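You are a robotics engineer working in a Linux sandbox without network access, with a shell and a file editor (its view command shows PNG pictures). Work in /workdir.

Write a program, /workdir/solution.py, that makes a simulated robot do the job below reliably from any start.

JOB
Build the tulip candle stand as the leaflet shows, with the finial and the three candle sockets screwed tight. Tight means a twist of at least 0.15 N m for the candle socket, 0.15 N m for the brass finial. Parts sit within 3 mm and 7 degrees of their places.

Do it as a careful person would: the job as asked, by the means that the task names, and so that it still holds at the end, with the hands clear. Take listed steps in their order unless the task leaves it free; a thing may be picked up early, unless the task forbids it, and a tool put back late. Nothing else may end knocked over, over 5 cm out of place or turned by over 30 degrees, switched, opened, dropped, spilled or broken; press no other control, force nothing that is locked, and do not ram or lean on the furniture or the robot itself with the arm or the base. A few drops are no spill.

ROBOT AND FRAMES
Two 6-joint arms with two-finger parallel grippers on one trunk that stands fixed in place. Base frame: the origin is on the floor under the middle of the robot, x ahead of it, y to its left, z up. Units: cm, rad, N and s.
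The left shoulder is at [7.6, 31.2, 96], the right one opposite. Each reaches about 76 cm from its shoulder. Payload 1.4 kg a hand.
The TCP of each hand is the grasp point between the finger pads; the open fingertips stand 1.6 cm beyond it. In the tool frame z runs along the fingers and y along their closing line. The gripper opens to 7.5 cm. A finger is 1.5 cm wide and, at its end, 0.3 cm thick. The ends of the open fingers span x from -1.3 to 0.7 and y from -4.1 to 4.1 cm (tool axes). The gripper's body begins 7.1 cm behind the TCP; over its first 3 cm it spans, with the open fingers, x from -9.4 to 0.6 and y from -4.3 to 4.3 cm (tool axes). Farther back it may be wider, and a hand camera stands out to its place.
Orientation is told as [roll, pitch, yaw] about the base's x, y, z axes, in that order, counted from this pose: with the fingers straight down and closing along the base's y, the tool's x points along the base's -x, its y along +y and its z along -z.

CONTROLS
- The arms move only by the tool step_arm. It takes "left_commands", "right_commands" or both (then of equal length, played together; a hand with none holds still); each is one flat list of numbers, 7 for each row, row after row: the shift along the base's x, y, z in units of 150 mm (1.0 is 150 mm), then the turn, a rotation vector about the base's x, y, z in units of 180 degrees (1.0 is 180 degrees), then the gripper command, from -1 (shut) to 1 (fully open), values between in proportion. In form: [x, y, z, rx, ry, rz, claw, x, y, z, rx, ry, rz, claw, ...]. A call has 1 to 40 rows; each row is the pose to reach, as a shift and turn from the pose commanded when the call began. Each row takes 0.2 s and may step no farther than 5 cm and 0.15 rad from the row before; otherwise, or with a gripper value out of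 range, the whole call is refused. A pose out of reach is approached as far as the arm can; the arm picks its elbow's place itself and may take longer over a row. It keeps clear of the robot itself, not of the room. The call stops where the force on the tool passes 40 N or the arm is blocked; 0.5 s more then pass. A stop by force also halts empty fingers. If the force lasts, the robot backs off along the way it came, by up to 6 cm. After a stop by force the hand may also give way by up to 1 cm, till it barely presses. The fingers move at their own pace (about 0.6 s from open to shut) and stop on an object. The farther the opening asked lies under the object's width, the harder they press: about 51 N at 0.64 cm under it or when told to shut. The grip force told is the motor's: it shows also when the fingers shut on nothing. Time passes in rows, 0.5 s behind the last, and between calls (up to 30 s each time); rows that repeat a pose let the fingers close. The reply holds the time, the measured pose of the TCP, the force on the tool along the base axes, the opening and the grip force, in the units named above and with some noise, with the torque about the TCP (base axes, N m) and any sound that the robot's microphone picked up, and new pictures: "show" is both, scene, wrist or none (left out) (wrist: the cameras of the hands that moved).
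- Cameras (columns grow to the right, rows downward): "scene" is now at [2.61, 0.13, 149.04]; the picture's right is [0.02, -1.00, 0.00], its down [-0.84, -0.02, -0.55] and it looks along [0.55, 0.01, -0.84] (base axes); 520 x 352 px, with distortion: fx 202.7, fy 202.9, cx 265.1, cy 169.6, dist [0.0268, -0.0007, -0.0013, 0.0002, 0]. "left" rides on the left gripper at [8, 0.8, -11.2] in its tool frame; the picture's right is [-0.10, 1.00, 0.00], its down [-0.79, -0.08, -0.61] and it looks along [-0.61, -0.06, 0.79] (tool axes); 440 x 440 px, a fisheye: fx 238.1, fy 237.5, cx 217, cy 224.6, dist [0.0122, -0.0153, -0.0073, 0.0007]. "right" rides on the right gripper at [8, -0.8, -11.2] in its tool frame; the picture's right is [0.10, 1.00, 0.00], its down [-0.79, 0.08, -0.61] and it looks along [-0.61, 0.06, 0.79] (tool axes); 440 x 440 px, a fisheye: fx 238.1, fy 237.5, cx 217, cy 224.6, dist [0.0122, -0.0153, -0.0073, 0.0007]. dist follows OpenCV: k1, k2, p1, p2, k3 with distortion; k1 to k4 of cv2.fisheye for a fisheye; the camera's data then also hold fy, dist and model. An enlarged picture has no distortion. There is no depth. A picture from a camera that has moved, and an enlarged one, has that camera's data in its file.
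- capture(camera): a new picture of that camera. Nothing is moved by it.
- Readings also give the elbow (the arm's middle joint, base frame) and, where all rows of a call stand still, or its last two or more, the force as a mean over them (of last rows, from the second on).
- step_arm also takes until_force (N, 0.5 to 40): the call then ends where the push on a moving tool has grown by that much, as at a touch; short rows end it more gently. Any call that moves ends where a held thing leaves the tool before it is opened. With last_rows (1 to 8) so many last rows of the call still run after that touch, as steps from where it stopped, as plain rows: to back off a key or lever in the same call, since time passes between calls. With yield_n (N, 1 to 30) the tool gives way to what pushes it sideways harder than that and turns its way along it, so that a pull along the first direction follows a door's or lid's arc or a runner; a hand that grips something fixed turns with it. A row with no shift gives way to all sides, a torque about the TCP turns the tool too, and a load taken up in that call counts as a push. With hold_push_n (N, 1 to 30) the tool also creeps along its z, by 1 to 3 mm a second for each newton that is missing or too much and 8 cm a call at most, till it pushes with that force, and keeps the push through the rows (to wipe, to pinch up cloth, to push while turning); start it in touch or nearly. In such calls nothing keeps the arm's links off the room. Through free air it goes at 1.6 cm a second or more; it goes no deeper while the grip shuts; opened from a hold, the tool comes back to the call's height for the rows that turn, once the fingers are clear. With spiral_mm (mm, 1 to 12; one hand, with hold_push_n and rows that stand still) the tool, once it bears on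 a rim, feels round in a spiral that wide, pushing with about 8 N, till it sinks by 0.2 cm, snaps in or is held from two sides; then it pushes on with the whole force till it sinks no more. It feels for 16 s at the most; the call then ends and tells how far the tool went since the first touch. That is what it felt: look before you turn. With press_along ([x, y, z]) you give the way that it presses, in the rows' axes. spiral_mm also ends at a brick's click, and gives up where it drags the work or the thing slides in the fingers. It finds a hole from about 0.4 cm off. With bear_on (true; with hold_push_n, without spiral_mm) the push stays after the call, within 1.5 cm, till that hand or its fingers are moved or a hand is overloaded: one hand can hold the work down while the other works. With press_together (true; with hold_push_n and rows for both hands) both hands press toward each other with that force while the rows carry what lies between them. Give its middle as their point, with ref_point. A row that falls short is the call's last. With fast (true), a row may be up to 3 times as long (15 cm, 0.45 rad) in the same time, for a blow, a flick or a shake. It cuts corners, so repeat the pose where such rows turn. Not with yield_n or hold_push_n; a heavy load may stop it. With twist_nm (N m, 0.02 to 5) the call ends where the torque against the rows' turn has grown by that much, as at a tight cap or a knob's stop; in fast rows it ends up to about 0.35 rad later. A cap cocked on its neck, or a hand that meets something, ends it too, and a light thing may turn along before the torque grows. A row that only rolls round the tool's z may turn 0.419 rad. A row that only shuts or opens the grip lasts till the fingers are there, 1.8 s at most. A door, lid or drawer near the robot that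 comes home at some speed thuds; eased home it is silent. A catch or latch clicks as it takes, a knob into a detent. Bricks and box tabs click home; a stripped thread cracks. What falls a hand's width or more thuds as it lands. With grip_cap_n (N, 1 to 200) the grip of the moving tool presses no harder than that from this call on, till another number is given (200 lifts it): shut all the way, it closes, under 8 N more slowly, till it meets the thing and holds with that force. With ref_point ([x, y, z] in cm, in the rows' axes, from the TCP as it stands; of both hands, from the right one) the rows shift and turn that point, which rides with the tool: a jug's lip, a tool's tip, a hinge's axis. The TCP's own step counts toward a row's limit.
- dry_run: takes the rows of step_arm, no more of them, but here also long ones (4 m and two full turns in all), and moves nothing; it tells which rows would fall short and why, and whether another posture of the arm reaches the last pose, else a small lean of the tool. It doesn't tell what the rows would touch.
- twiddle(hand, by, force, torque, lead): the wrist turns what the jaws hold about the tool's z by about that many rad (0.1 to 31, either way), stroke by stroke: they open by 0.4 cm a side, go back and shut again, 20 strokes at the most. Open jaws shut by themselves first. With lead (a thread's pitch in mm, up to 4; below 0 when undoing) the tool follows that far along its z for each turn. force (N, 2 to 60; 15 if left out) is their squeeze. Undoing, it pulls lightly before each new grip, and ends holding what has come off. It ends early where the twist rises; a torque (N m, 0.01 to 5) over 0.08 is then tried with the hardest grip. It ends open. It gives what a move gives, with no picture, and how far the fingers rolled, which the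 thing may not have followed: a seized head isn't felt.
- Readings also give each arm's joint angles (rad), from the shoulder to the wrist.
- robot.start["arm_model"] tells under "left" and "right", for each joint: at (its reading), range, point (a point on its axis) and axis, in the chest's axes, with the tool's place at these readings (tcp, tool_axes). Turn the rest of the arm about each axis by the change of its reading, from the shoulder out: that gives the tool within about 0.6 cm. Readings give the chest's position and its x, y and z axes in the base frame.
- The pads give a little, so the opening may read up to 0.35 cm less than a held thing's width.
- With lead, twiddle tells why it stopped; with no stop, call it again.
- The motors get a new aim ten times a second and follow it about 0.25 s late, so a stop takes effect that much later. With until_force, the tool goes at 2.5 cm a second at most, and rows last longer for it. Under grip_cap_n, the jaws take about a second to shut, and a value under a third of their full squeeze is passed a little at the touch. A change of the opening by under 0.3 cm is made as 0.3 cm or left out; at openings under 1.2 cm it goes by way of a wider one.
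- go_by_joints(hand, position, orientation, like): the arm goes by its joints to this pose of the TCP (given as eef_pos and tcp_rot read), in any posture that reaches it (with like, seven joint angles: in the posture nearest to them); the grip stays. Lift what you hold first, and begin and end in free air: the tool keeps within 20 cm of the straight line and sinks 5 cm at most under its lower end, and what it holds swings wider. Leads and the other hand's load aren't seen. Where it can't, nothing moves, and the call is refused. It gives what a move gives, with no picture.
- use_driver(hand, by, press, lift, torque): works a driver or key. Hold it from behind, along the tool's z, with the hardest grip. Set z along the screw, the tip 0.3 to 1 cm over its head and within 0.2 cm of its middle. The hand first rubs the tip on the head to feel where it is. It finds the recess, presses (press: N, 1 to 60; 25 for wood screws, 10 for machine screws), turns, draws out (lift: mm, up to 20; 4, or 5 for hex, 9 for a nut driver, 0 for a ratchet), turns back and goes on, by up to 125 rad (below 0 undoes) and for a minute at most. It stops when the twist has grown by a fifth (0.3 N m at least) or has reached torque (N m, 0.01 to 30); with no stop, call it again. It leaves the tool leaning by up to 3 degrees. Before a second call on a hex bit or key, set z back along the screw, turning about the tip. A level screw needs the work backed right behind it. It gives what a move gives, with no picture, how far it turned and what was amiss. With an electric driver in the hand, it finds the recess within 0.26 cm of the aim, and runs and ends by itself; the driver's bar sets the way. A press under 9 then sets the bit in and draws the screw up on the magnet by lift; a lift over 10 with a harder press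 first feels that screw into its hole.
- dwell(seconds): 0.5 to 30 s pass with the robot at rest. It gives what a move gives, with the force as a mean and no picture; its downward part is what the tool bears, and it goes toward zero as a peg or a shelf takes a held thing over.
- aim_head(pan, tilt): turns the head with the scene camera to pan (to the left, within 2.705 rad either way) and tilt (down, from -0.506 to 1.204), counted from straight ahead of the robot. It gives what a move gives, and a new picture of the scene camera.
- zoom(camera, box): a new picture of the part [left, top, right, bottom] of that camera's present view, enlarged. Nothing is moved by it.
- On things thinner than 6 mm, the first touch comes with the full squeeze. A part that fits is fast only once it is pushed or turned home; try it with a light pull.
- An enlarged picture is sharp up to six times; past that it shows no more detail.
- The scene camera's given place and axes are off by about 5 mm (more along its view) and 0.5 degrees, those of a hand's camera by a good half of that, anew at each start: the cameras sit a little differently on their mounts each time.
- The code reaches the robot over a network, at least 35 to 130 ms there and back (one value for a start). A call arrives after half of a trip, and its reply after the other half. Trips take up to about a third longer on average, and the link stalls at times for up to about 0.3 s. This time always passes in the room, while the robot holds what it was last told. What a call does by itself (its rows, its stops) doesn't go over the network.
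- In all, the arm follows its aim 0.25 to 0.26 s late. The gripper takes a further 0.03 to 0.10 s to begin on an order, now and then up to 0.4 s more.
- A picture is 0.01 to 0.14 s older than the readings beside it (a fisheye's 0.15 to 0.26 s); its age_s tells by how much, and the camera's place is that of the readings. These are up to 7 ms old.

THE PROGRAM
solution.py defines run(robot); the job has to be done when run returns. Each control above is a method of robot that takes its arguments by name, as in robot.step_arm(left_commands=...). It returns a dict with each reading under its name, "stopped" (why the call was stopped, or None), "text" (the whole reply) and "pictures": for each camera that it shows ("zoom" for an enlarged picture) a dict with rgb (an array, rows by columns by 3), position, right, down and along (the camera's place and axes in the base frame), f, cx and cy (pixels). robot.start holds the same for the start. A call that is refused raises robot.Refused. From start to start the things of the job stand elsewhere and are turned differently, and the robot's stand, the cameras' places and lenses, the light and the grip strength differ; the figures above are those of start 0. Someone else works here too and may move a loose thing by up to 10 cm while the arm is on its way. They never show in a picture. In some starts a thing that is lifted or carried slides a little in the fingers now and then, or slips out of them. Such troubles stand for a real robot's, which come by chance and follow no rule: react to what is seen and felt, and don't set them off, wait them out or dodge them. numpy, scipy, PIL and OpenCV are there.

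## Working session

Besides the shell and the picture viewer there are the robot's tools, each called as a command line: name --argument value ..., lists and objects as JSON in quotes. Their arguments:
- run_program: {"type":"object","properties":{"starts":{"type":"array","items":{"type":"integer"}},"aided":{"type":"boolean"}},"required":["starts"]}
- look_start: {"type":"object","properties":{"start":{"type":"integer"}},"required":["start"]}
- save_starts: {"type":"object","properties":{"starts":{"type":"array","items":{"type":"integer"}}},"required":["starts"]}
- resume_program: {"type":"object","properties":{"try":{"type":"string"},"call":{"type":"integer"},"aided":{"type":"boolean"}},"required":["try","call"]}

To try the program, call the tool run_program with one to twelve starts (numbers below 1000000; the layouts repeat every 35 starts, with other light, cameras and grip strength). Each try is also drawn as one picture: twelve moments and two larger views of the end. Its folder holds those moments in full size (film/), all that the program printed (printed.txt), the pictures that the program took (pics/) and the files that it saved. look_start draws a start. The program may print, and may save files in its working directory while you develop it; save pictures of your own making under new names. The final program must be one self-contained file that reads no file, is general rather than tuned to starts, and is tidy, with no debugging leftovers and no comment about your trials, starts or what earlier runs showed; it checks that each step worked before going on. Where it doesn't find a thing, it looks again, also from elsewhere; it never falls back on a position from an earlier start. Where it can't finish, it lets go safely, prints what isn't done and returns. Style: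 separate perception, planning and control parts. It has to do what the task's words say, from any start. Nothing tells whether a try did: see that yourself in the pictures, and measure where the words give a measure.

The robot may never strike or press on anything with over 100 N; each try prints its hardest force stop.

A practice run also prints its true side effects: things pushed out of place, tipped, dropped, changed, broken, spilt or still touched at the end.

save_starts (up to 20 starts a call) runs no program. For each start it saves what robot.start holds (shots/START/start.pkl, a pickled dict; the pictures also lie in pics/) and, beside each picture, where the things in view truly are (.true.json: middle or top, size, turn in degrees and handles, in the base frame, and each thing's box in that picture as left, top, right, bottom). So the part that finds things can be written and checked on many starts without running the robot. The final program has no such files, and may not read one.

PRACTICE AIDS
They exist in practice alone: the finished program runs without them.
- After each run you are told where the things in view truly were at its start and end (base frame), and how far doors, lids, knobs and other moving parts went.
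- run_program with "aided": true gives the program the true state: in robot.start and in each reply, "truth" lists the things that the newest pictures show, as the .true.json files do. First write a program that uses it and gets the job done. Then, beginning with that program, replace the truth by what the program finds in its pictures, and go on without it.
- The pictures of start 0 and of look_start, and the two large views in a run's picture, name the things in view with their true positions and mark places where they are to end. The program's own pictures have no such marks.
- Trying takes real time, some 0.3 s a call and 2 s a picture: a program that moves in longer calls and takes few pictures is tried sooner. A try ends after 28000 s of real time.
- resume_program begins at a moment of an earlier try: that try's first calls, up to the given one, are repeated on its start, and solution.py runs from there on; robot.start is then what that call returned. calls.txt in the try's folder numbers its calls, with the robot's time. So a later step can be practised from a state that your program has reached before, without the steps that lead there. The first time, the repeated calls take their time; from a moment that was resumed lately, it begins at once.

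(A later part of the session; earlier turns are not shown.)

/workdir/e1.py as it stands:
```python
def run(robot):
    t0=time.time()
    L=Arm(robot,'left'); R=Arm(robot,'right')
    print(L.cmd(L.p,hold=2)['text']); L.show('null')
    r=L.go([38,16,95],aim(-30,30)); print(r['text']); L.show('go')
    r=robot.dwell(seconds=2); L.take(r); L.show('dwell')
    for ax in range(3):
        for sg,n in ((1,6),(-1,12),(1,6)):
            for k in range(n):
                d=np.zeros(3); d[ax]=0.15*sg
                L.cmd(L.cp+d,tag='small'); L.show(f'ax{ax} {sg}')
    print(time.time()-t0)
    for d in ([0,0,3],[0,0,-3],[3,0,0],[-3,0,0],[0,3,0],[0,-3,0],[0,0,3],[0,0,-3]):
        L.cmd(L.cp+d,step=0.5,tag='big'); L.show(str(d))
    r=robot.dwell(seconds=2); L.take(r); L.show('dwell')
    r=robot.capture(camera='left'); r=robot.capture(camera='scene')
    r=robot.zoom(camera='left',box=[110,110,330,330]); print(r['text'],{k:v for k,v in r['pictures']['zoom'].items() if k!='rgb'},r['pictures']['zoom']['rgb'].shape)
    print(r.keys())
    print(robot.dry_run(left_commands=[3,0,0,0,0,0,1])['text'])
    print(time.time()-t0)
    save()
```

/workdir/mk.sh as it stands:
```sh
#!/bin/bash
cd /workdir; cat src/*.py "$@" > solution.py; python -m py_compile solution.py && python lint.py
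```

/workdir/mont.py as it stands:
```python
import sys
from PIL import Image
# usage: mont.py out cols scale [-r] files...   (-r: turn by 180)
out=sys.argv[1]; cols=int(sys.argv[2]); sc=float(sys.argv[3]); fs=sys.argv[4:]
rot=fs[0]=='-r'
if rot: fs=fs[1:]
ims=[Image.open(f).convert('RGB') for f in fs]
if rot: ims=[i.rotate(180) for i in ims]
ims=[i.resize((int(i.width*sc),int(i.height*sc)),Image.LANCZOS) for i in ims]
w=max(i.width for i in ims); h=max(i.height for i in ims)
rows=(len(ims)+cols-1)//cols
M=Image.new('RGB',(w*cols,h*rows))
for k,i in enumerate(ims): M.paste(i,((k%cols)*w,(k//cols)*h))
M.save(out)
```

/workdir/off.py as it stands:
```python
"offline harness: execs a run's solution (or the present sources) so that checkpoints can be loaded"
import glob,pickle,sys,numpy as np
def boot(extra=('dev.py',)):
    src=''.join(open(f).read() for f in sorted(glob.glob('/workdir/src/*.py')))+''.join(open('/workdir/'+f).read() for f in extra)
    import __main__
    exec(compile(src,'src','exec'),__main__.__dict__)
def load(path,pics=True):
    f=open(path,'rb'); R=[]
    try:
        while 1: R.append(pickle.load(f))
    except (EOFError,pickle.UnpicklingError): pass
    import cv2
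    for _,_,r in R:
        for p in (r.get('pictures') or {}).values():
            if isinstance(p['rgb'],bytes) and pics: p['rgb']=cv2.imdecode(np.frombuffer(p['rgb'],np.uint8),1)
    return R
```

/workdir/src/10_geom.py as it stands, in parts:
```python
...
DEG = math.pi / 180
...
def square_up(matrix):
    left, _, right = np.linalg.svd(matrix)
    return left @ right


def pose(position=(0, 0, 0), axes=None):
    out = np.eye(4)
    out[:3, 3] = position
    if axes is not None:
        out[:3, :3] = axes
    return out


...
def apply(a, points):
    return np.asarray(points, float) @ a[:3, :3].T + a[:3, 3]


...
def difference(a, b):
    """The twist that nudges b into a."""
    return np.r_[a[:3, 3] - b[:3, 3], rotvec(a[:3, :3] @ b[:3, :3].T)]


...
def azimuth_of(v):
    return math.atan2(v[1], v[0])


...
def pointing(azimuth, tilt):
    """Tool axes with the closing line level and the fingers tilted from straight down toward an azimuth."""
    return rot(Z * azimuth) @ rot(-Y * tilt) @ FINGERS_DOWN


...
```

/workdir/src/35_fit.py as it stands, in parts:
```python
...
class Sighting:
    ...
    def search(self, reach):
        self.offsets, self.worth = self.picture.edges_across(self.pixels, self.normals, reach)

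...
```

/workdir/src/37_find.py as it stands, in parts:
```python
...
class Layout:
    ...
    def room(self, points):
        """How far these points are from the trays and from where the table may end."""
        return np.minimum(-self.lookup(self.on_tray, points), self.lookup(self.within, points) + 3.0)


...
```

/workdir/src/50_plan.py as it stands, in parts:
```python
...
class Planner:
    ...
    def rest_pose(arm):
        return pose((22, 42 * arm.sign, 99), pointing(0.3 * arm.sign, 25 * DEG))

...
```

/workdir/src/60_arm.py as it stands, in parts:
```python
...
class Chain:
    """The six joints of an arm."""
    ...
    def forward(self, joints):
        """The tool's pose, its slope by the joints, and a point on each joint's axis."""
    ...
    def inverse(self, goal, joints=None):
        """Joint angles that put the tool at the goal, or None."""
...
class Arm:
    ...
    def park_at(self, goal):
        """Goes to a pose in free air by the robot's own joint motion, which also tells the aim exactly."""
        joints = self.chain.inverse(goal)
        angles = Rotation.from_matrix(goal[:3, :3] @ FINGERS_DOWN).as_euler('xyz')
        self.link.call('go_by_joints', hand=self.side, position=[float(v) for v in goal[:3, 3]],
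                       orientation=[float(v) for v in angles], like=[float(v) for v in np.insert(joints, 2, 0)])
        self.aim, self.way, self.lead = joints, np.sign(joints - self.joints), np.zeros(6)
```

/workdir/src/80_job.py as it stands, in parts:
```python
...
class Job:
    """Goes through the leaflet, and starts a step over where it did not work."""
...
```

```bash
cd /workdir; cat > a12.py <<'E'
import sys,off,numpy as np,glob
off.boot(('dev.py',))
for run in sorted(glob.glob('runs/021_*'))+sorted(glob.glob('runs/017_*')):
    R=off.load(run+'/rec.pkl',False)
    for i,(n,kw,r) in enumerate(R):
        for l in r.get('text','').splitlines():
            if 'out of reach' in l:
                side=l.split()[0]
                print(run[5:],i,side,np.round(r[side+'_eef_pos'],1),np.round(np.array(r[side+'_tcp_rot'])/DEG),np.round(np.array(r[side+'_joint angles'])[[0,1,3,4,5,6]],2),l.split('(',1)[-1][:70])
E
python a12.py | cut -c1-210
```

```text
021_start36 53 right [ 23.6 -26.5  97.1] [ -4. -34.  21.] [ 0.21 -0.78  2.4   0.93  1.54 -0.13] row 12: the arm would meet the robot's body; short by 1.3 cm and 0.052
021_start36 138 right [ 21.6 -33.7  95.6] [ -5. -20.  -6.] [-0.14 -0.62  2.35  1.06  1.64 -0.04] row 14: the arm would meet the robot's body; short by 0.6 cm and 0.017
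021_start36 231 right [ 27.  -24.7  94. ] [ -6. -36.  24.] [ 0.29 -0.67  2.51  0.66  1.59 -0.11] row 12: the arm would meet the robot's body; short by 0.8 cm and 0.035
021_start36 414 right [ 30.3 -36.2  80.9] [ -1. -30.  13.] [-0.33 -0.06  2.68  0.06  1.33 -0.49] row 14: the arm would meet the robot's body; short by 0.4 cm and 0.0 r
021_start36 416 right [ 30.2 -36.1  80.8] [ -1. -29.  13.] [-0.33 -0.06  2.68  0.06  1.33 -0.49] row 3: the arm would meet the robot's body; short by 0.5 cm and 0.017 
021_start36 425 right [ 30.6 -36.   80.1] [ -3. -30. -26.] [-0.15 -0.03  2.71 -0.03  1.77  0.27] row 16: the arm would meet the robot's body; short by 0.4 cm and 0.0 r
021_start36 427 right [ 30.6 -36.   80.1] [ -3. -30. -26.] [-0.15 -0.03  2.71 -0.03  1.77  0.27] row 1: the arm would meet the robot's body; short by 0.5 cm and 0.035 
021_start36 428 right [ 30.6 -35.8  78.3] [ -4. -31. -25.] [-0.14  0.06  2.74 -0.15  1.79  0.27] row 8: the arm would meet the robot's body; short by 0.6 cm and 0.0 ra
021_start36 437 right [ 30.2 -36.3  80.3] [ -2. -30. -27.] [-0.18 -0.05  2.71 -0.01  1.76  0.26] row 16: the arm would meet the robot's body; short by 0.4 cm and 0.0 r
021_start36 439 right [ 30.2 -36.3  80.3] [ -2. -30. -27.] [-0.18 -0.05  2.71 -0.01  1.76  0.26] row 1: the arm would meet the robot's body; short by 0.4 cm and 0.017 
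021_start36 490 left [22.4 34.2 96.7] [  3. -28.   6.] [-0.22 -0.72  2.37  1.01  1.57 -0.11] row 13: the arm would meet the robot's body; short by 1.0 cm and 0.035
021_start40 936 right [ 22.6 -13.9  93. ] [ -3. -46.  46.] [ 0.82 -0.75  2.66  0.44  1.64  0.01] row 1: the arm would meet the robot's body; short by 0.8 cm and 0.017 
021_start40 946 right [ 22.6 -14.   92.9] [ -3. -45.  46.] [ 0.82 -0.75  2.66  0.44  1.64  0.01] row 1: the arm would meet the robot's body; short by 0.8 cm and 0.035 
021_start42 113 right [ 25.1 -29.9  96. ] [ -1. -34.   9.] [-0.04 -0.74  2.44  0.85  1.47 -0.17] row 10: the arm would meet the robot's body; short by 1.5 cm and 0.052
021_start42 201 right [13.8 -4.3 94.7] [  1. -42. -12.] [1.57 0.06 1.95 1.3  2.28 1.83] row 32: the arm would meet the robot's body; short by 0.4 cm and 0.017
021_start42 277 left [29.9 28.2 79.4] [  1. -28.  32.] [0.2  0.01 2.67 0.1  1.91 0.7 ] row 3: the arm would meet the robot's body; short by 0.5 cm and 0.0 ra
021_start42 286 left [29.8 28.4 80.2] [  1. -30.  32.] [ 0.21 -0.04  2.68  0.13  1.94  0.7 ] row 18: the arm would meet the robot's body; short by 0.5 cm and 0.0 r
021_start42 288 left [29.7 28.4 80.1] [  1. -29.  32.] [ 0.21 -0.04  2.68  0.13  1.94  0.7 ] row 3: the arm would meet the robot's body; short by 0.4 cm and 0.0 ra
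021_start42 297 left [29.4 28.6 80.3] [  2. -29.  32.] [ 0.2  -0.05  2.68  0.15  1.94  0.69] row 18: the arm would meet the robot's body; short by 0.6 cm and 0.0 r
021_start42 299 left [29.4 28.5 80.1] [  2. -29.  32.] [ 0.21 -0.04  2.69  0.13  1.94  0.7 ] row 2: the arm would meet the robot's body; short by 0.3 cm and 0.0 ra
021_start42 300 left [29.3 28.4 80.1] [  2. -29.  32.] [ 0.21 -0.04  2.69  0.14  1.93  0.7 ] row 3: the arm would meet the robot's body; short by 0.4 cm and 0.0 ra
021_start45 175 right [ 29.2   4.7 110. ] [  3. -46.  -6.] [1.18 0.42 0.92 1.46 2.32 1.13] row 31: the arm would meet the other arm; short by 0.4 cm and 0.0 rad)
021_start45 176 right [ 29.2   4.8 110. ] [  3. -46.  -6.] [1.18 0.42 0.92 1.46 2.32 1.13] row 1: the arm would meet the other arm; short by 2.6 cm and 0.017 rad
021_start45 180 left [43.4  7.8 94.2] [  6. -31. -96.] [ 0.45  0.43  1.48  0.94  1.11 -1.13] row 2: the arm would meet the other arm; short by 0.4 cm and 0.017 rad
021_start45 181 left [43.3  7.9 92.9] [  6. -31. -96.] [ 0.45  0.43  1.52  0.89  1.11 -1.13] row 8: the arm would meet the other arm; short by 0.4 cm and 0.0 rad)
021_start45 184 left [43.2  7.9 92.8] [  6. -31. -96.] [ 0.45  0.43  1.53  0.89  1.11 -1.13] row 1: the arm would meet the other arm; short by 1.6 cm and 0.017 rad
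021_start45 185 left [43.2  7.9 92.8] [  6. -31. -96.] [ 0.45  0.43  1.53  0.89  1.11 -1.13] row 1: the arm would meet the other arm; short by 1.6 cm and 0.017 rad
021_start45 186 left [43.2  7.9 92.8] [  6. -31. -96.] [ 0.45  0.43  1.53  0.89  1.11 -1.13] row 1: the arm would meet the other arm; short by 1.5 cm and 0.017 rad
021_start45 187 left [43.2  7.9 92.8] [  6. -31. -96.] [ 0.45  0.43  1.53  0.89  1.11 -1.13] row 1: the arm would meet the other arm; short by 1.5 cm and 0.017 rad
021_start45 188 left [43.2  7.9 92.8] [  6. -31. -96.] [ 0.45  0.43  1.53  0.89  1.11 -1.13] row 1: the arm would meet the other arm; short by 1.6 cm and 0.017 rad
021_start45 189 left [43.2  7.9 92.8] [  6. -31. -96.] [ 0.45  0.43  1.53  0.89  1.11 -1.13] row 1: the arm would meet the other arm; short by 1.5 cm and 0.017 rad
021_start45 190 left [42.2  8.3 93.1] [  2. -30. -95.] [ 0.45  0.43  1.5   0.96  1.11 -1.13] row 1: the arm would meet the other arm; short by 1.4 cm and 0.052 rad
021_start45 191 left [42.2  8.4 93.5] [  2. -30. -94.] [ 0.45  0.43  1.48  0.98  1.1  -1.13] row 1: the arm would meet the other arm; short by 2.2 cm and 0.07 rad)
021_start45 192 left [41.1  8.7 94. ] [ -1. -29. -93.] [ 0.45  0.44  1.45  1.07  1.1  -1.13] row 4: the arm would meet the other arm; short by 0.3 cm and 0.0 rad)
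021_start45 195 left [40.6  9.  94.7] [ -3. -28. -92.] [ 0.45  0.43  1.43  1.12  1.1  -1.13] row 1: the arm would meet the other arm; short by 3.0 cm and 0.087 rad
021_start45 196 left [42.5  8.3 93.8] [  3. -30. -95.] [ 0.44  0.43  1.48  0.97  1.11 -1.13] row 14: the arm would meet the other arm; short by 0.3 cm and 0.0 rad)
021_start45 199 left [42.5  8.3 93.7] [  3. -30. -94.] [ 0.44  0.43  1.48  0.97  1.11 -1.13] row 1: the arm would meet the other arm; short by 2.5 cm and 0.017 rad
021_start45 200 left [42.5  8.3 93.7] [  3. -30. -94.] [ 0.44  0.43  1.48  0.97  1.11 -1.13] row 1: the arm would meet the other arm; short by 2.5 cm and 0.017 rad
021_start45 201 left [42.5  8.3 93.7] [  3. -30. -94.] [ 0.44  0.43  1.49  0.97  1.11 -1.13] row 1: the arm would meet the other arm; short by 2.5 cm and 0.017 rad
021_start45 202 left [42.5  8.4 93.7] [  3. -30. -94.] [ 0.44  0.43  1.49  0.97  1.11 -1.13] row 1: the arm would meet the other arm; short by 2.3 cm and 0.017 rad
021_start45 203 left [42.5  8.4 93.7] [  3. -30. -94.] [ 0.44  0.43  1.49  0.97  1.11 -1.13] row 1: the arm would meet the other arm; short by 2.5 cm and 0.017 rad
021_start45 204 left [42.5  8.4 93.7] [  3. -30. -94.] [ 0.44  0.43  1.49  0.97  1.11 -1.13] row 1: the arm would meet the other arm; short by 2.3 cm and 0.017 rad
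021_start45 205 left [42.4  8.4 93.5] [  2. -30. -94.] [ 0.44  0.43  1.49  0.98  1.11 -1.13] row 1: the arm would meet the other arm; short by 2.2 cm and 0.105 rad
021_start45 206 left [41.8  8.6 94. ] [  1. -29. -93.] [ 0.44  0.43  1.46  1.03  1.11 -1.13] row 1: the arm would meet the other arm; short by 1.9 cm and 0.052 rad
021_start45 207 left [40.5  9.2 94.8] [ -4. -27. -92.] [ 0.45  0.44  1.41  1.15  1.11 -1.13] row 3: the arm would meet the other arm; short by 0.5 cm and 0.017 rad
021_start45 210 left [40.5  9.2 94.8] [ -4. -27. -91.] [ 0.45  0.44  1.41  1.15  1.11 -1.13] row 1: the arm would meet the other arm; short by 2.3 cm and 0.07 rad)
021_start45 211 left [43.2  8.2 92.3] [  5. -30. -95.] [ 0.44  0.43  1.54  0.88  1.11 -1.12] row 23: the arm would meet the other arm; short by 0.4 cm and 0.017 ra
021_start45 214 left [43.2  8.2 92.3] [  5. -30. -95.] [ 0.44  0.43  1.54  0.88  1.11 -1.12] row 1: the arm would meet the other arm; short by 1.1 cm and 0.017 rad
021_start45 215 left [43.2  8.2 92.3] [  5. -30. -95.] [ 0.44  0.43  1.54  0.88  1.11 -1.12] row 1: the arm would meet the other arm; short by 1.1 cm and 0.017 rad
021_start45 216 left [43.2  8.2 92.2] [  5. -30. -95.] [ 0.44  0.43  1.54  0.88  1.11 -1.12] row 1: the arm would meet the other arm; short by 1.1 cm and 0.017 rad
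021_start45 217 left [43.2  8.2 92.2] [  5. -30. -95.] [ 0.44  0.43  1.54  0.88  1.11 -1.12] row 1: the arm would meet the other arm; short by 1.0 cm and 0.017 rad
021_start45 218 left [43.2  8.2 92.2] [  5. -30. -95.] [ 0.44  0.43  1.54  0.88  1.11 -1.12] row 1: the arm would meet the other arm; short by 1.1 cm and 0.017 rad
021_start45 219 left [43.2  8.2 92.2] [  5. -30. -95.] [ 0.44  0.43  1.54  0.88  1.11 -1.12] row 1: the arm would meet the other arm; short by 0.9 cm and 0.017 rad
021_start45 220 left [43.2  8.2 92.2] [  5. -30. -95.] [ 0.44  0.43  1.54  0.88  1.11 -1.12] row 1: the arm would meet the other arm; short by 2.3 cm and 0.105 rad
021_start45 233 left [43.6  8.1 90.3] [  6. -32. -96.] [ 0.43  0.44  1.61  0.78  1.09 -1.13] row 2: the arm would meet the other arm; short by 0.4 cm and 0.0 rad)
021_start45 253 left [43.6  8.3 91.7] [  6. -31. -95.] [ 0.44  0.43  1.58  0.83  1.1  -1.13] row 1: the arm would meet the other arm; short by 0.7 cm and 0.017 rad
021_start45 254 left [43.6  8.2 91.7] [  6. -31. -95.] [ 0.44  0.43  1.58  0.83  1.1  -1.13] row 1: the arm would meet the other arm; short by 0.8 cm and 0.017 rad
021_start45 255 left [43.6  8.2 91.7] [  6. -31. -95.] [ 0.44  0.43  1.58  0.83  1.1  -1.13] row 1: the arm would meet the other arm; short by 0.8 cm and 0.017 rad
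021_start45 256 left [43.6  8.2 91.7] [  6. -31. -95.] [ 0.44  0.43  1.58  0.83  1.1  -1.13] row 1: the arm would meet the other arm; short by 0.8 cm and 0.017 rad
021_start45 257 left [43.6  8.2 91.7] [  6. -31. -95.] [ 0.44  0.43  1.58  0.83  1.1  -1.13] row 1: the arm would meet the other arm; short by 0.8 cm and 0.017 rad
021_start45 258 left [43.6  8.2 91.8] [  6. -31. -96.] [ 0.44  0.43  1.58  0.83  1.1  -1.13] row 1: the arm would meet the other arm; short by 0.7 cm and 0.017 rad
021_start45 269 left [43.6  8.  91.7] [  7. -32. -97.] [ 0.44  0.42  1.59  0.81  1.1  -1.14] row 1: the arm would meet the other arm; short by 0.5 cm and 0.017 rad
021_start45 270 left [43.6  7.9 91.7] [  7. -32. -97.] [ 0.44  0.42  1.59  0.81  1.1  -1.14] row 1: the arm would meet the other arm; short by 0.6 cm and 0.017 rad
021_start45 271 left [43.6  7.9 91.7] [  7. -32. -97.] [ 0.44  0.42  1.59  0.81  1.1  -1.14] row 1: the arm would meet the other arm; short by 0.7 cm and 0.017 rad
021_start45 272 left [43.6  7.9 91.7] [  7. -32. -97.] [ 0.44  0.42  1.59  0.81  1.1  -1.14] row 1: the arm would meet the other arm; short by 0.8 cm and 0.017 rad
021_start45 273 left [43.6  7.9 91.7] [  7. -32. -97.] [ 0.44  0.42  1.59  0.81  1.1  -1.14] row 1: the arm would meet the other arm; short by 0.7 cm and 0.017 rad
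021_start45 274 left [43.6  8.  91.7] [  7. -32. -97.] [ 0.44  0.42  1.59  0.81  1.1  -1.14] row 1: the arm would meet the other arm; short by 0.7 cm and 0.017 rad
021_start46 336 left [26.7 26.9 94.8] [  2. -37. -18.] [ 0.12 -0.71  2.49  0.72  1.5  -0.15] row 11: the arm would meet the robot's body; short by 1.0 cm and 0.035
021_start46 592 left [13.7  2.4 92.1] [  3. -41.   0.] [1.56 0.1  2.01 1.09 2.28 1.6 ] row 35: the arm would meet the robot's body; short by 0.4 cm and 0.017
021_start46 593 left [13.7  2.4 92.1] [  2. -41.   0.] [1.56 0.1  2.01 1.09 2.28 1.6 ] row 1: the arm would meet the robot's body; short by 1.1 cm and 0.0 ra
021_start46 607 left [13.7  2.3 92.3] [  2. -41.   0.] [1.57 0.1  2.   1.09 2.29 1.61] row 1: the arm would meet the robot's body; short by 0.7 cm and 0.0 ra
021_start46 616 left [16.3 13.8 94.9] [ 37. -40. -18.] [1.47 0.07 2.06 1.52 2.36 1.62] row 3: joint 4 at its end (1 is at the shoulder); short by 0.4 cm and 
021_start51 947 right [ 26.6 -23.6  93.5] [  2. -33.  15.] [ 0.28 -0.61  2.48  0.68  1.54  0.01] row 13: the arm would meet the robot's body; short by 1.3 cm and 0.052
021_start52 105 left [ 28.2 -18.   78.6] [ -0. -17. -23.] [1.14 1.12 0.86 0.93 1.77 0.72] row 8: the arm would meet the robot's body; short by 0.3 cm and 0.0 ra
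021_start53 186 right [ 21.8 -33.8  95.5] [ -2. -21. -14.] [-0.2  -0.62  2.35  1.05  1.62  0.05] row 14: the arm would meet the robot's body; short by 1.0 cm and 0.017
021_start53 228 right [ 21.7 -33.7  95.2] [ -2. -21. -14.] [-0.19 -0.62  2.36  1.04  1.62  0.05] row 1: the arm would meet the robot's body; short by 0.4 cm and 0.017 
021_start53 441 left [20.3 32.1 96.3] [  1. -21.   7.] [-0.12 -0.69  2.35  1.13  1.59  0.  ] row 15: the arm would meet the robot's body; short by 0.6 cm and 0.017
021_start53 633 left [11.3  6.2 90.5] [ -0. -41.  10.] [1.66 0.04 2.14 1.17 2.26 1.9 ] row 3: the arm would meet the robot's body; short by 1.2 cm and 0.0 ra
021_start53 647 left [10.3 10.5 93.7] [  2. -41.   9.] [ 1.72 -0.11  2.16  1.38  2.23  1.98] row 5: the arm would meet the robot's body; short by 0.7 cm and 0.0 ra
017_start1 135 right [ 21.7 -33.4  95.8] [ -5. -21.  -5.] [-0.12 -0.63  2.35  1.06  1.65 -0.03] row 14: the arm would meet the robot's body; short by 0.4 cm and 0.0 r
017_start1 210 right [ 21.7 -33.6  95.9] [ -6. -21.  -7.] [-0.12 -0.64  2.34  1.06  1.68  0.01] row 14: the arm would meet the robot's body; short by 0.5 cm and 0.017
017_start1 235 right [ 30.9 -36.9  80.7] [ -3. -30.   1.] [-0.29 -0.04  2.69 -0.01  1.47 -0.27] row 15: the arm would meet the robot's body; short by 0.5 cm and 0.0 r
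017_start1 237 right [ 30.9 -36.8  80.6] [ -2. -30.   1.] [-0.3  -0.04  2.69 -0.01  1.44 -0.29] row 3: the arm would meet the robot's body; short by 0.7 cm and 0.017 
017_start1 239 right [ 30.9 -36.8  80.6] [ -2. -30.   1.] [-0.3  -0.04  2.69 -0.01  1.44 -0.29] row 2: the arm would meet the robot's body; short by 0.5 cm and 0.0 ra
017_start1 241 right [ 30.9 -36.8  80.6] [ -2. -30.   1.] [-0.3  -0.04  2.69 -0.01  1.44 -0.29] row 2: the arm would meet the robot's body; short by 0.5 cm and 0.0 ra
017_start1 242 right [ 30.9 -36.8  80.6] [ -2. -30.   1.] [-0.3  -0.04  2.69 -0.01  1.44 -0.29] row 3: the arm would meet the robot's body; short by 0.5 cm and 0.0 ra
017_start1 257 right [ 30.4 -36.6  81.1] [ -3. -30.   2.] [-0.3  -0.09  2.7   0.01  1.44 -0.3 ] row 15: the arm would meet the robot's body; short by 0.6 cm and 0.0 r
017_start1 259 right [ 30.4 -36.6  81. ] [ -2. -30.   2.] [-0.3  -0.09  2.7   0.01  1.44 -0.3 ] row 2: the arm would meet the robot's body; short by 0.4 cm and 0.017 
017_start1 260 right [ 30.4 -36.6  81. ] [ -2. -30.   2.] [-0.3  -0.09  2.7   0.01  1.44 -0.3 ] row 2: the arm would meet the robot's body; short by 0.3 cm and 0.0 ra
017_start1 275 right [ 30.4 -36.9  81.2] [ -2. -30.   3.] [-0.31 -0.09  2.7   0.01  1.43 -0.31] row 16: the arm would meet the robot's body; short by 0.7 cm and 0.0 r
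017_start1 277 right [ 30.3 -36.8  81. ] [ -2. -30.   3.] [-0.31 -0.09  2.7   0.01  1.43 -0.31] row 1: the arm would meet the robot's body; short by 0.4 cm and 0.017 
017_start1 278 right [ 30.3 -36.8  80.9] [ -2. -30.   3.] [-0.31 -0.08  2.7   0.01  1.43 -0.31] row 3: the arm would meet the robot's body; short by 0.5 cm and 0.0 ra
017_start1 295 right [ 30.6 -36.8  80.2] [ -2. -29. -17.] [-0.24 -0.03  2.7  -0.02  1.63  0.05] row 3: the arm would meet the robot's body; short by 0.6 cm and 0.0 ra
017_start1 298 right [ 30.2 -37.   79.6] [ -2. -27. -17.] [-0.25  0.    2.68 -0.    1.64  0.05] row 4: the arm would meet the robot's body; short by 0.4 cm and 0.0 ra
017_start1 313 right [ 30.8 -36.7  80.7] [ -2. -29.  -8.] [-0.26 -0.05  2.69 -0.01  1.54 -0.11] row 17: the arm would meet the robot's body; short by 0.3 cm and 0.0 r
017_start1 315 right [ 30.4 -36.6  80.4] [ -2. -29.  -8.] [-0.26 -0.05  2.7  -0.01  1.54 -0.11] row 3: the arm would meet the robot's body; short by 0.3 cm and 0.0 ra
017_start1 332 right [ 30.8 -36.5  80.4] [ -2. -29.  -8.] [-0.25 -0.04  2.69 -0.01  1.55 -0.1 ] row 3: the arm would meet the robot's body; short by 0.4 cm and 0.0 ra
017_start10 236 left [42.8  5.  90.8] [  4.  13. -95.] [ 0.76  0.94  0.8   1.48  1.79 -0.9 ] row 1: joint 4 at its end (1 is at the shoulder); short by 0.4 cm and 
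017_start10 238 left [42.2  5.5 90. ] [  2.  14. -96.] [ 0.76  0.94  0.84  1.48  1.79 -0.9 ] row 1: joint 4 at its end (1 is at the shoulder); short by 1.0 cm and 
017_start13 606 left [28.  25.7 93.2] [  2. -41. -18.] [ 0.17 -0.71  2.59  0.55  1.51 -0.11] row 11: the arm would meet the robot's body; short by 0.5 cm and 0.017
017_start14 884 right [ 23.2 -14.2  93.9] [  0. -48.  40.] [ 0.77 -0.78  2.65  0.45  1.62  0.04] row 1: the arm would meet the robot's body; short by 0.5 cm and 0.0 ra
017_start14 894 right [ 23.1 -14.3  93.8] [  0. -48.  40.] [ 0.77 -0.79  2.65  0.45  1.62  0.04] row 1: the arm would meet the robot's body; short by 0.7 cm and 0.017 
017_start15 844 right [ 22.  -13.   93.8] [  1. -48.  43.] [ 0.83 -0.79  2.66  0.44  1.61  0.05] row 4: the arm would meet the robot's body; short by 0.3 cm and 0.0 ra
017_start15 854 right [ 21.9 -13.1  93.7] [  1. -48.  44.] [ 0.83 -0.79  2.66  0.44  1.61  0.05] row 1: the arm would meet the robot's body; short by 0.8 cm and 0.035 
017_start5 288 left [35.3  5.1 89.7] [  -1.   30. -118.] [ 0.98  0.78  1.27  1.38  2.02 -1.01] row 7: the arm would meet the other arm; short by 0.2 cm and 0.052 rad
017_start5 291 left [35.3  5.1 89.7] [  -1.   30. -118.] [ 0.98  0.78  1.27  1.38  2.02 -1.01] row 1: the arm would meet the other arm; short by 0.8 cm and 0.105 rad
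017_start5 292 left [35.4  5.1 89.7] [  -1.   31. -118.] [ 0.98  0.78  1.27  1.38  2.03 -1.01] row 1: the arm would meet the other arm; short by 1.0 cm and 0.105 rad
017_start5 293 left [35.4  5.1 89.7] [  -1.   31. -118.] [ 0.98  0.78  1.27  1.38  2.03 -1.01] row 1: the arm would meet the other arm; short by 1.2 cm and 0.105 rad
017_start5 294 left [35.4  5.1 89.7] [  -1.   31. -118.] [ 0.98  0.78  1.27  1.38  2.03 -1.01] row 1: the arm would meet the other arm; short by 1.2 cm and 0.105 rad
017_start5 295 left [35.4  5.1 89.7] [  -1.   31. -118.] [ 0.98  0.78  1.27  1.38  2.03 -1.01] row 1: the arm would meet the other arm; short by 1.2 cm and 0.105 rad
017_start5 296 left [35.4  5.1 89.7] [  -1.   31. -118.] [ 0.98  0.78  1.27  1.38  2.03 -1.01] row 1: the arm would meet the other arm; short by 1.3 cm and 0.105 rad
017_start6 383 left [28.1 27.3 92.5] [  2. -38. -15.] [ 0.1  -0.65  2.57  0.57  1.51 -0.12] row 11: the arm would meet the robot's body; short by 2.0 cm and 0.07 
017_start6 573 left [28.  27.2 92.6] [  2. -37. -15.] [ 0.11 -0.65  2.57  0.57  1.52 -0.11] row 11: the arm would meet the robot's body; short by 1.7 cm and 0.052
017_start9 828 right [ 27.  -22.5  94.3] [ -1. -39.  23.] [ 0.34 -0.68  2.52  0.62  1.56 -0.05] row 13: the arm would meet the robot's body; short by 1.2 cm and 0.035
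017_start9 850 right [ 26.9 -22.5  94.2] [ -1. -39.  23.] [ 0.34 -0.68  2.52  0.62  1.56 -0.05] row 1: the arm would meet the robot's body; short by 0.4 cm and 0.017 
```

```bash
cd /workdir; python - <<'E'
import off,numpy as np
off.boot(('dev.py',))
R=off.load('runs/021_start36/rec.pkl',False)
print([k for k in R[416][2].keys()])
print({k:v for k,v in R[416][2].items() if 'reach' in k})
m=R[0][2]['arm_model']['right']; print(m)
E
python mont.py v/a.png 2 1 runs/021_start36/film/08_884s.png runs/021_start36/film/09_1095s.png; grep -l dry_run *.py runs/*/solution.py | head
```

```text
['stopped', 'text', 'clock', 'left_eef_pos', 'left_tcp_rot', 'left_force', 'left_wrist_torque', 'left_grip_width', 'left_finger_force', 'left_joint angles', 'left_elbow', 'right_eef_pos', 'right_tcp_rot', 'right_force', 'right_wrist_torque', 'right_grip_width', 'right_finger_force', 'right_joint angles', 'right_elbow', 'right hand out of reach, approached as far as the arm can', "right joints allow a turn about the tool's z of", 'chest position', 'chest axes', 'head pan, tilt', 'truth', 'pictures']
{'right hand out of reach, approached as far as the arm can': "row 3 (row 3: the arm would meet the robot's body; short by 0.5 cm and 0.017 rad)"}
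{'at': [0.29479, 0.25098, 0.0, 1.55125, 1.33553, 1.5598, 0.29217], 'range': [[-2.58309, 3.01942], [-1.53589, 2.05949], [0.0, 0.0], [0.03491, 3.05433], [-1.53589, 1.53589], [0.03491, 3.10669], [-2.05949, 2.05949]], 'point': [[6.0, -30.0, -4.09], [7.91, -29.42, 0.0], [7.91, -29.42, 0.0], [14.19, -27.51, 25.57], [38.32, -20.18, 25.79], [42.13, -19.03, 18.4], [38.35, -20.14, 14.86]], 'axis': [[0.0, 0.0, 1.0], [-0.2905, 0.9569, 0.0], [0.0, 0.0, 0.0], [-0.2905, 0.9569, 0.0], [-0.2905, 0.9569, 0.0], [-0.9569, -0.2905, -0.0038], [0.0004, 0.0116, -0.9999]], 'slides': [False, False, False, False, False, False, False], 'tcp': [33.96, -20.0, 1.76], 'tool_axes': [[-1.0, -0.0026, -0.0004], [-0.0026, 0.9999, 0.0116], [0.0004, 0.0116, -0.9999]]}
e1.py
runs/003_start0/solution.py
```

View /workdir/v/a.png

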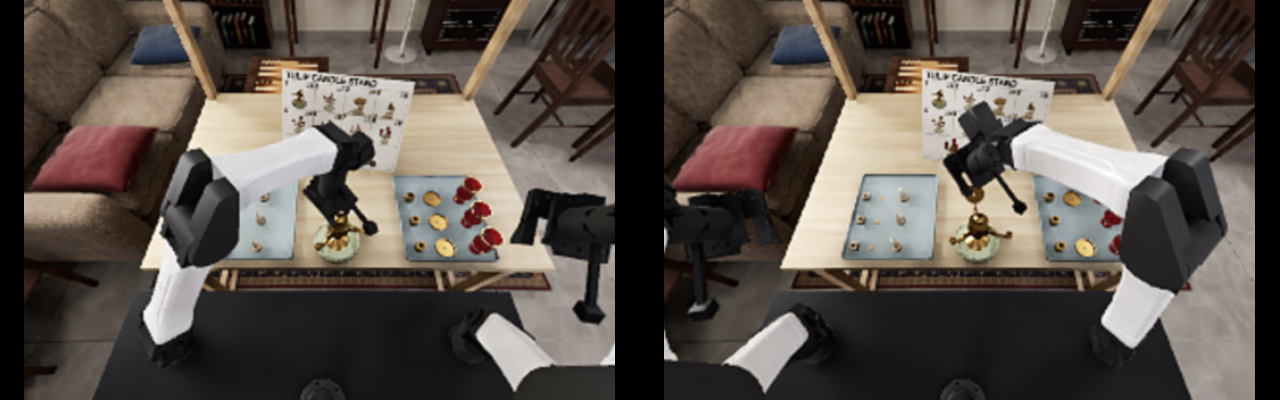

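```bash
cd /workdir; grep -n -B3 -A8 dry_run e1.py | head -50; grep -i -A4 "dry\|row" runs/003_start0/printed.txt | head -30 | cut -c1-400
```

```text
16-    r=robot.capture(camera='left'); r=robot.capture(camera='scene')
17-    r=robot.zoom(camera='left',box=[110,110,330,330]); print(r['text'],{k:v for k,v in r['pictures']['zoom'].items() if k!='rgb'},r['pictures']['zoom']['rgb'].shape)
18-    print(r.keys())
19:    print(robot.dry_run(left_commands=[3,0,0,0,0,0,1])['text'])
20-    print(time.time()-t0)
21-    save()
left hand would fall short: row 1 (row 1: the arm can't take that pose from this posture; short by 22.3 cm and 0.0 rad; no clear posture reaches the last pose from here)
61.67867708206177
```

```bash
cd /workdir; cat > x10.py <<'E'

import re
def run(robot):
    t0 = time.time()
    job = Job(robot); L, R = job.arms
    seed = int(abs(robot.start['left_eef_pos'][0] * 100)); rng = np.random.default_rng(seed); out = []
    def probe(arm, other, end):
        first = arm.aim
        shares = np.r_[np.linspace(0, 0.45, 7)[1:], np.linspace(0.45, 1, 35)[1:]]
        track = [first + s * (end - first) for s in shares]
        origin, commands = arm.chain.forward(first)[0], []
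        for j in track:
            step = difference(arm.chain.forward(j)[0], origin)
            commands += [*(step[:3] / 15), *(step[3:] / math.pi), 1.0]
        try: text = robot.dry_run(**{arm.side + '_commands': [float(c) for c in commands]})['text']
        except robot.Refused as e: text = 'refused %s' % e
        out.append((arm.side, np.array(track), other.joints.copy(), other.aim.copy(), text))
    def sample(arm, lo, hi, around=None):
        while True:
            p = rng.uniform(lo, hi) * (1, -arm.sign, 1) if around is None else around()
            at = pose(p, pointing(azimuth_of(p - arm.chain.base) + rng.uniform(-1.75, 1.75), rng.uniform(0, 1) ** 1.3 * 1.6))
            j = arm.chain.inverse(at)
            if arm.chain.room(j) > 0.05: return at, j
    for arm in job.arms: arm.park_at(job.plan.rest_pose(arm))
    for arm, other in ((R, L), (L, R)):
        arm.park_at(pose((38, 30 * arm.sign, 102), pointing(0, 0.6)))
        t1 = time.time(); n = 0
        while n < 250 and time.time() - t1 < 130:
            probe(arm, other, sample(arm, (10, -55, 75), (33, 25, 102))[1]); n += 1
        arm.park_at(job.plan.rest_pose(arm))
    pickle.dump((robot.start['arm_model'], robot.start['chest position'], robot.start['chest axes'], out), open('dry.pkl', 'wb'))
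    for k in range(8):
        arm, other = ((R, L), (L, R))[k % 2]
        at, j = sample(other, (30, -10, 101), (44, 14, 108))
        try: other.park_at(at)
        except Trouble as e: print(e); continue
        tool, _, points = other.chain.forward(other.joints)
        chain = np.vstack([points[1:], tool[:3, 3]])
        def around():
            i = rng.integers(len(chain) - 1)
            return chain[i] + rng.uniform() * (chain[i + 1] - chain[i]) + rng.normal(size=3) * 9 - 8 * Z
        t1 = time.time(); n = 0
        while n < 70 and time.time() - t1 < 45:
            probe(arm, other, sample(arm, 0, 0, around)[1]); n += 1
        other.park_at(job.plan.rest_pose(other))
    pickle.dump((robot.start['arm_model'], robot.start['chest position'], robot.start['chest axes'], out), open('dry.pkl', 'wb'))
    print(len(out), time.time() - t0)
    for o in out[:3]: print(o[-1][:200])
E
./mk.sh dev.py x10.py
```

```text
unused globals ['COUNT', 'REC', 'os', 're', 'things']
unused members ['colour', 'last', 'np', 'persistent_id', 'truth']
unknown attrs ['apply', 'as_euler', 'as_matrix', 'as_rotvec', 'default_rng', 'dry_run', 'equations', 'from_euler', 'from_matrix', 'from_rotvec', 'fromarray', 'integers', 'laplace', 'normal', 'uniform']
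long lines 21
```

run_program --starts '[0,2,3]' --aided true

```text
start 0: the program ran to its end; ended at 195 s after 1082 calls; force stops 0; side effects: none; picture: runs/022_start0/film.png
truly, at the start (base frame, cm): candle stand foot middle [48.1, 2.4, 81.9], turned -118.0 degrees; wax pan middle [37.9, -23.6, 75.1], turned -93.0 degrees; short candle middle [36.4, 26.8, 77.7], turned -92.0 degrees; red tulip glass middle [37.4, -32.8, 79.1], turned -93.0 degrees; brass branch middle [53.9, 35.2, 77.0], turned -92.0 degrees; brass branch middle [45.4, 35.6, 77.0], turned -92.0 degrees; wax pan middle [46.5, -24.0, 75.1], turned -93.0 degrees; short candle middle [45.0, 26.5, 77.7], turned -92.0 degrees; red tulip glass middle [54.6, -33.7, 79.1], turned -93.0 degrees; red tulip glass middle [46.0, -33.3, 79.1], turned -93.0 degrees; wax pan middle [55.1, -24.4, 75.1], turned -93.0 degrees; short candle middle [53.6, 26.2, 77.7], turned -92.0 degrees; brass branch middle [36.8, 35.9, 77.0], turned -92.0 degrees; locking disc middle [47.7, 19.9, 75.1], turned -92.0 degrees; candle socket middle [38.3, -15.9, 75.9], turned -93.0 degrees; candle socket middle [46.9, -16.3, 75.9], turned -93.0 degrees
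truly, at the end (base frame, cm): candle stand foot middle [48.1, 2.4, 81.9], turned -118.0 degrees; wax pan middle [37.9, -23.6, 75.1], turned -93.0 degrees; short candle middle [36.4, 26.8, 77.7], turned -92.0 degrees; red tulip glass middle [37.4, -32.8, 79.1], turned -93.0 degrees; brass branch middle [53.9, 35.2, 77.0], turned -92.0 degrees; brass branch middle [45.4, 35.6, 77.0], turned -92.0 degrees; wax pan middle [46.5, -24.0, 75.1], turned -93.0 degrees; short candle middle [45.0, 26.5, 77.7], turned -92.0 degrees; red tulip glass middle [54.6, -33.7, 79.1], turned -93.0 degrees; red tulip glass middle [46.0, -33.3, 79.1], turned -93.0 degrees; wax pan middle [55.1, -24.4, 75.1], turned -93.0 degrees; short candle middle [53.6, 26.2, 77.7], turned -92.0 degrees; brass branch middle [36.8, 35.9, 77.0], turned -92.0 degrees; locking disc middle [47.7, 19.9, 75.1], turned -92.0 degrees; candle socket middle [38.3, -15.9, 75.9], turned -93.0 degrees; candle socket middle [46.9, -16.3, 75.9], turned -93.0 degrees
1060 353.1730122566223
every row is in reach
right hand would fall short: row 36, 37, 38, 39, 40 (row 36: the arm would meet the robot's body; short by 0.3 cm and 0.017 rad; no clear posture reaches the last pose from here; it does with the tool
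every row is in reach

start 2: the program ran to its end; ended at 177 s after 1082 calls; force stops 0; side effects: none; picture: runs/022_start2/film.png
truly, at the start (base frame, cm): candle stand foot middle [55.0, -0.5, 81.9], turned -97.0 degrees; wax pan middle [40.6, -26.4, 75.1], turned -90.0 degrees; short candle middle [41.7, 22.5, 77.7], turned -89.0 degrees; red tulip glass middle [40.6, -35.7, 79.1], turned -90.0 degrees; brass branch middle [58.7, 31.8, 77.0], turned -89.0 degrees; brass branch middle [50.1, 31.7, 77.0], turned -89.0 degrees; wax pan middle [49.2, -26.4, 75.1], turned -90.0 degrees; short candle middle [50.2, 22.6, 77.7], turned -89.0 degrees; red tulip glass middle [57.8, -35.6, 79.1], turned -90.0 degrees; red tulip glass middle [49.2, -35.7, 79.1], turned -90.0 degrees; wax pan middle [57.8, -26.3, 75.1], turned -90.0 degrees; short candle middle [58.8, 22.8, 77.7], turned -89.0 degrees; brass branch middle [41.5, 31.6, 77.0], turned -89.0 degrees; locking disc middle [53.3, 16.2, 75.1], turned -89.0 degrees; candle socket middle [40.5, -18.7, 75.9], turned -90.0 degrees; candle socket middle [49.1, -18.7, 75.9], turned -90.0 degrees
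truly, at the end (base frame, cm): candle stand foot middle [55.0, -0.5, 81.9], turned -97.0 degrees; wax pan middle [40.6, -26.4, 75.1], turned -90.0 degrees; short candle middle [41.7, 22.5, 77.7], turned -89.0 degrees; red tulip glass middle [40.6, -35.7, 79.1], turned -90.0 degrees; brass branch middle [58.7, 31.8, 77.0], turned -89.0 degrees; brass branch middle [50.1, 31.7, 77.0], turned -89.0 degrees; wax pan middle [49.2, -26.4, 75.1], turned -90.0 degrees; short candle middle [50.2, 22.6, 77.7], turned -89.0 degrees; red tulip glass middle [57.8, -35.6, 79.1], turned -90.0 degrees; red tulip glass middle [49.2, -35.7, 79.1], turned -90.0 degrees; wax pan middle [57.8, -26.3, 75.1], turned -90.0 degrees; short candle middle [58.8, 22.8, 77.7], turned -89.0 degrees; brass branch middle [41.5, 31.6, 77.0], turned -89.0 degrees; locking disc middle [53.3, 16.2, 75.1], turned -89.0 degrees; candle socket middle [40.5, -18.7, 75.9], turned -90.0 degrees; candle socket middle [49.1, -18.7, 75.9], turned -90.0 degrees
1060 341.35903000831604
right hand would fall short: row 23, 24, 25, 26, 27, 28, 29, 30, 31, 32, 33, 34, 35, 36, 37, 38, 39, 40 (row 23: the arm would meet the robot's body; short by 0.9 cm and 0.052 rad; no clear posture re
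every row is in reach
right hand would fall short: row 19, 20, 21, 22, 23, 24, 25, 26, 27, 28, 29, 30, 31, 32, 33, 34, 35, 36, 37, 38, 39, 40 (row 19: the arm would meet the robot's body; short by 0.4 cm and 0.017 rad; no

start 3: the program ran to its end; ended at 138 s after 1082 calls; force stops 0; side effects: none; picture: runs/022_start3/film.png
truly, at the start (base frame, cm): candle stand foot middle [51.6, 6.4, 81.9], turned -104.0 degrees; wax pan middle [38.1, -22.5, 75.1], turned -91.0 degrees; short candle middle [37.8, 30.1, 77.7], turned -86.0 degrees; red tulip glass middle [38.0, -31.8, 79.1], turned -91.0 degrees; brass branch middle [54.4, 40.2, 77.0], turned -86.0 degrees; brass branch middle [45.8, 39.7, 77.0], turned -86.0 degrees; wax pan middle [46.7, -22.6, 75.1], turned -91.0 degrees; short candle middle [46.4, 30.6, 77.7], turned -86.0 degrees; red tulip glass middle [55.2, -32.0, 79.1], turned -91.0 degrees; red tulip glass middle [46.6, -31.9, 79.1], turned -91.0 degrees; wax pan middle [55.3, -22.7, 75.1], turned -91.0 degrees; short candle middle [54.9, 31.2, 77.7], turned -86.0 degrees; brass branch middle [37.2, 39.1, 77.0], turned -86.0 degrees; locking disc middle [49.8, 24.4, 75.1], turned -86.0 degrees; candle socket middle [38.2, -14.8, 75.9], turned -91.0 degrees; candle socket middle [46.8, -14.9, 75.9], turned -91.0 degrees
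truly, at the end (base frame, cm): candle stand foot middle [51.6, 6.4, 81.9], turned -104.0 degrees; wax pan middle [38.1, -22.5, 75.1], turned -91.0 degrees; short candle middle [37.8, 30.1, 77.7], turned -86.0 degrees; red tulip glass middle [38.0, -31.8, 79.1], turned -91.0 degrees; brass branch middle [54.4, 40.2, 77.0], turned -86.0 degrees; brass branch middle [45.8, 39.7, 77.0], turned -86.0 degrees; wax pan middle [46.7, -22.6, 75.1], turned -91.0 degrees; short candle middle [46.4, 30.6, 77.7], turned -86.0 degrees; red tulip glass middle [55.2, -32.0, 79.1], turned -91.0 degrees; red tulip glass middle [46.6, -31.9, 79.1], turned -91.0 degrees; wax pan middle [55.3, -22.7, 75.1], turned -91.0 degrees; short candle middle [54.9, 31.2, 77.7], turned -86.0 degrees; brass branch middle [37.2, 39.1, 77.0], turned -86.0 degrees; locking disc middle [49.8, 24.4, 75.1], turned -86.0 degrees; candle socket middle [38.2, -14.8, 75.9], turned -91.0 degrees; candle socket middle [46.8, -14.9, 75.9], turned -91.0 degrees
1060 316.92873644828796
every row is in reach
every row is in reach
right hand would fall short: row 32, 33, 34, 35, 36, 37, 38, 39, 40 (row 32: the arm would meet the robot's body; short by 0.4 cm and 0.0 rad; no clear posture reaches the last pose from here)
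```

```bash
cd /workdir; cat > a13.py <<'E'
import off,numpy as np,pickle,re,collections
off.boot(())
D=[];cnt=collections.Counter()
for s in (0,2,3):
    model,cp,ca,out=pickle.load(open('runs/022_start%d/dry.pkl'%s,'rb'))
    ch={k:Chain(model[k],pose(cp,square_up(np.array(ca).T))) for k in model}
    for i,(side,track,oj,oa,text) in enumerate(out):
        m=re.search(r'\(row (\d+): (.*?); short by ([\d.]+) cm and ([\d.]+) rad',text)
        why=m.group(2) if m else text[:30]
        cnt[(i>=500,why)]+=1
        c=ch[side]; o=ch['left' if side=='right' else 'right']
        def st(c,j):
            t,_,p=c.forward(j); return t,p
        if m:
            k=int(m.group(1))-1
            if k<2: continue
            a,b=c.forward(track[k-1])[0],c.forward(track[k])[0]
            step=np.linalg.norm((a-b)[:3,3]); back=float(m.group(3))/max(step,0.1)
            x=max(k-min(back,3),0); i0=int(x); j=track[i0]+(x-i0)*(track[min(i0+1,39)]-track[i0])
            free=[st(c,t) for t in track[:max(int(x)-1,0)][::-1][:12:2]]
            D.append(dict(kind=why,pair=i>=500,side=side,hit=st(c,j),j=j,free=free,other=st(o,oj),oj=oj,step=step))
        else: D.append(dict(kind='free',pair=i>=500,side=side,hit=None,free=[st(c,t) for t in track[::-4][:6]],other=st(o,oj),oj=oj))
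for k,v in cnt.items(): print(k,v)
pickle.dump(D,open('v/dry.pkl','wb'))
import matplotlib; matplotlib.use('Agg'); import matplotlib.pyplot as plt
H=[d for d in D if d['kind']=="the arm would meet the robot's body"]
f,ax=plt.subplots(2,2,figsize=(13,10))
for d in H:
    t=d['hit'][0]; c=apply(t,(8.5,0,-12)); s=1 if d['side']=='left' else -1
    ax[0,0].plot(c[0],c[2],'r.',ms=3); ax[0,1].plot(c[0],s*c[1],'r.',ms=3)
    ax[1,0].plot(t[0,3],t[2,3],'b.',ms=3); ax[1,1].plot(t[0,3],s*t[1,3],'b.',ms=3)
for a in ax.ravel(): a.set_aspect('equal'); a.grid()
ax[0,0].set_title('camera x-z at hit'); ax[0,1].set_title('camera x-y'); ax[1,0].set_title('tcp x-z')
plt.tight_layout(); plt.savefig('v/a.png',dpi=80)
E
python a13.py
```

```text
(False, 'every row is in reach') 1074
(False, "the arm would meet the robot's body") 417
(False, 'the arm would meet the other arm') 8
(True, 'every row is in reach') 405
(True, 'the arm would meet the other arm') 1261
(True, "the arm would meet the robot's body") 14
(False, 'joint 4 at its end (1 is at the shoulder)') 1Traceback (most recent call last):
  File "/workdir/a13.py", line 25, in <module>
    import matplotlib; matplotlib.use('Agg'); import matplotlib.pyplot as plt
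    ^^^^^^^^^^^^^^^^^
ModuleNotFoundError: No module named 'matplotlib'
```

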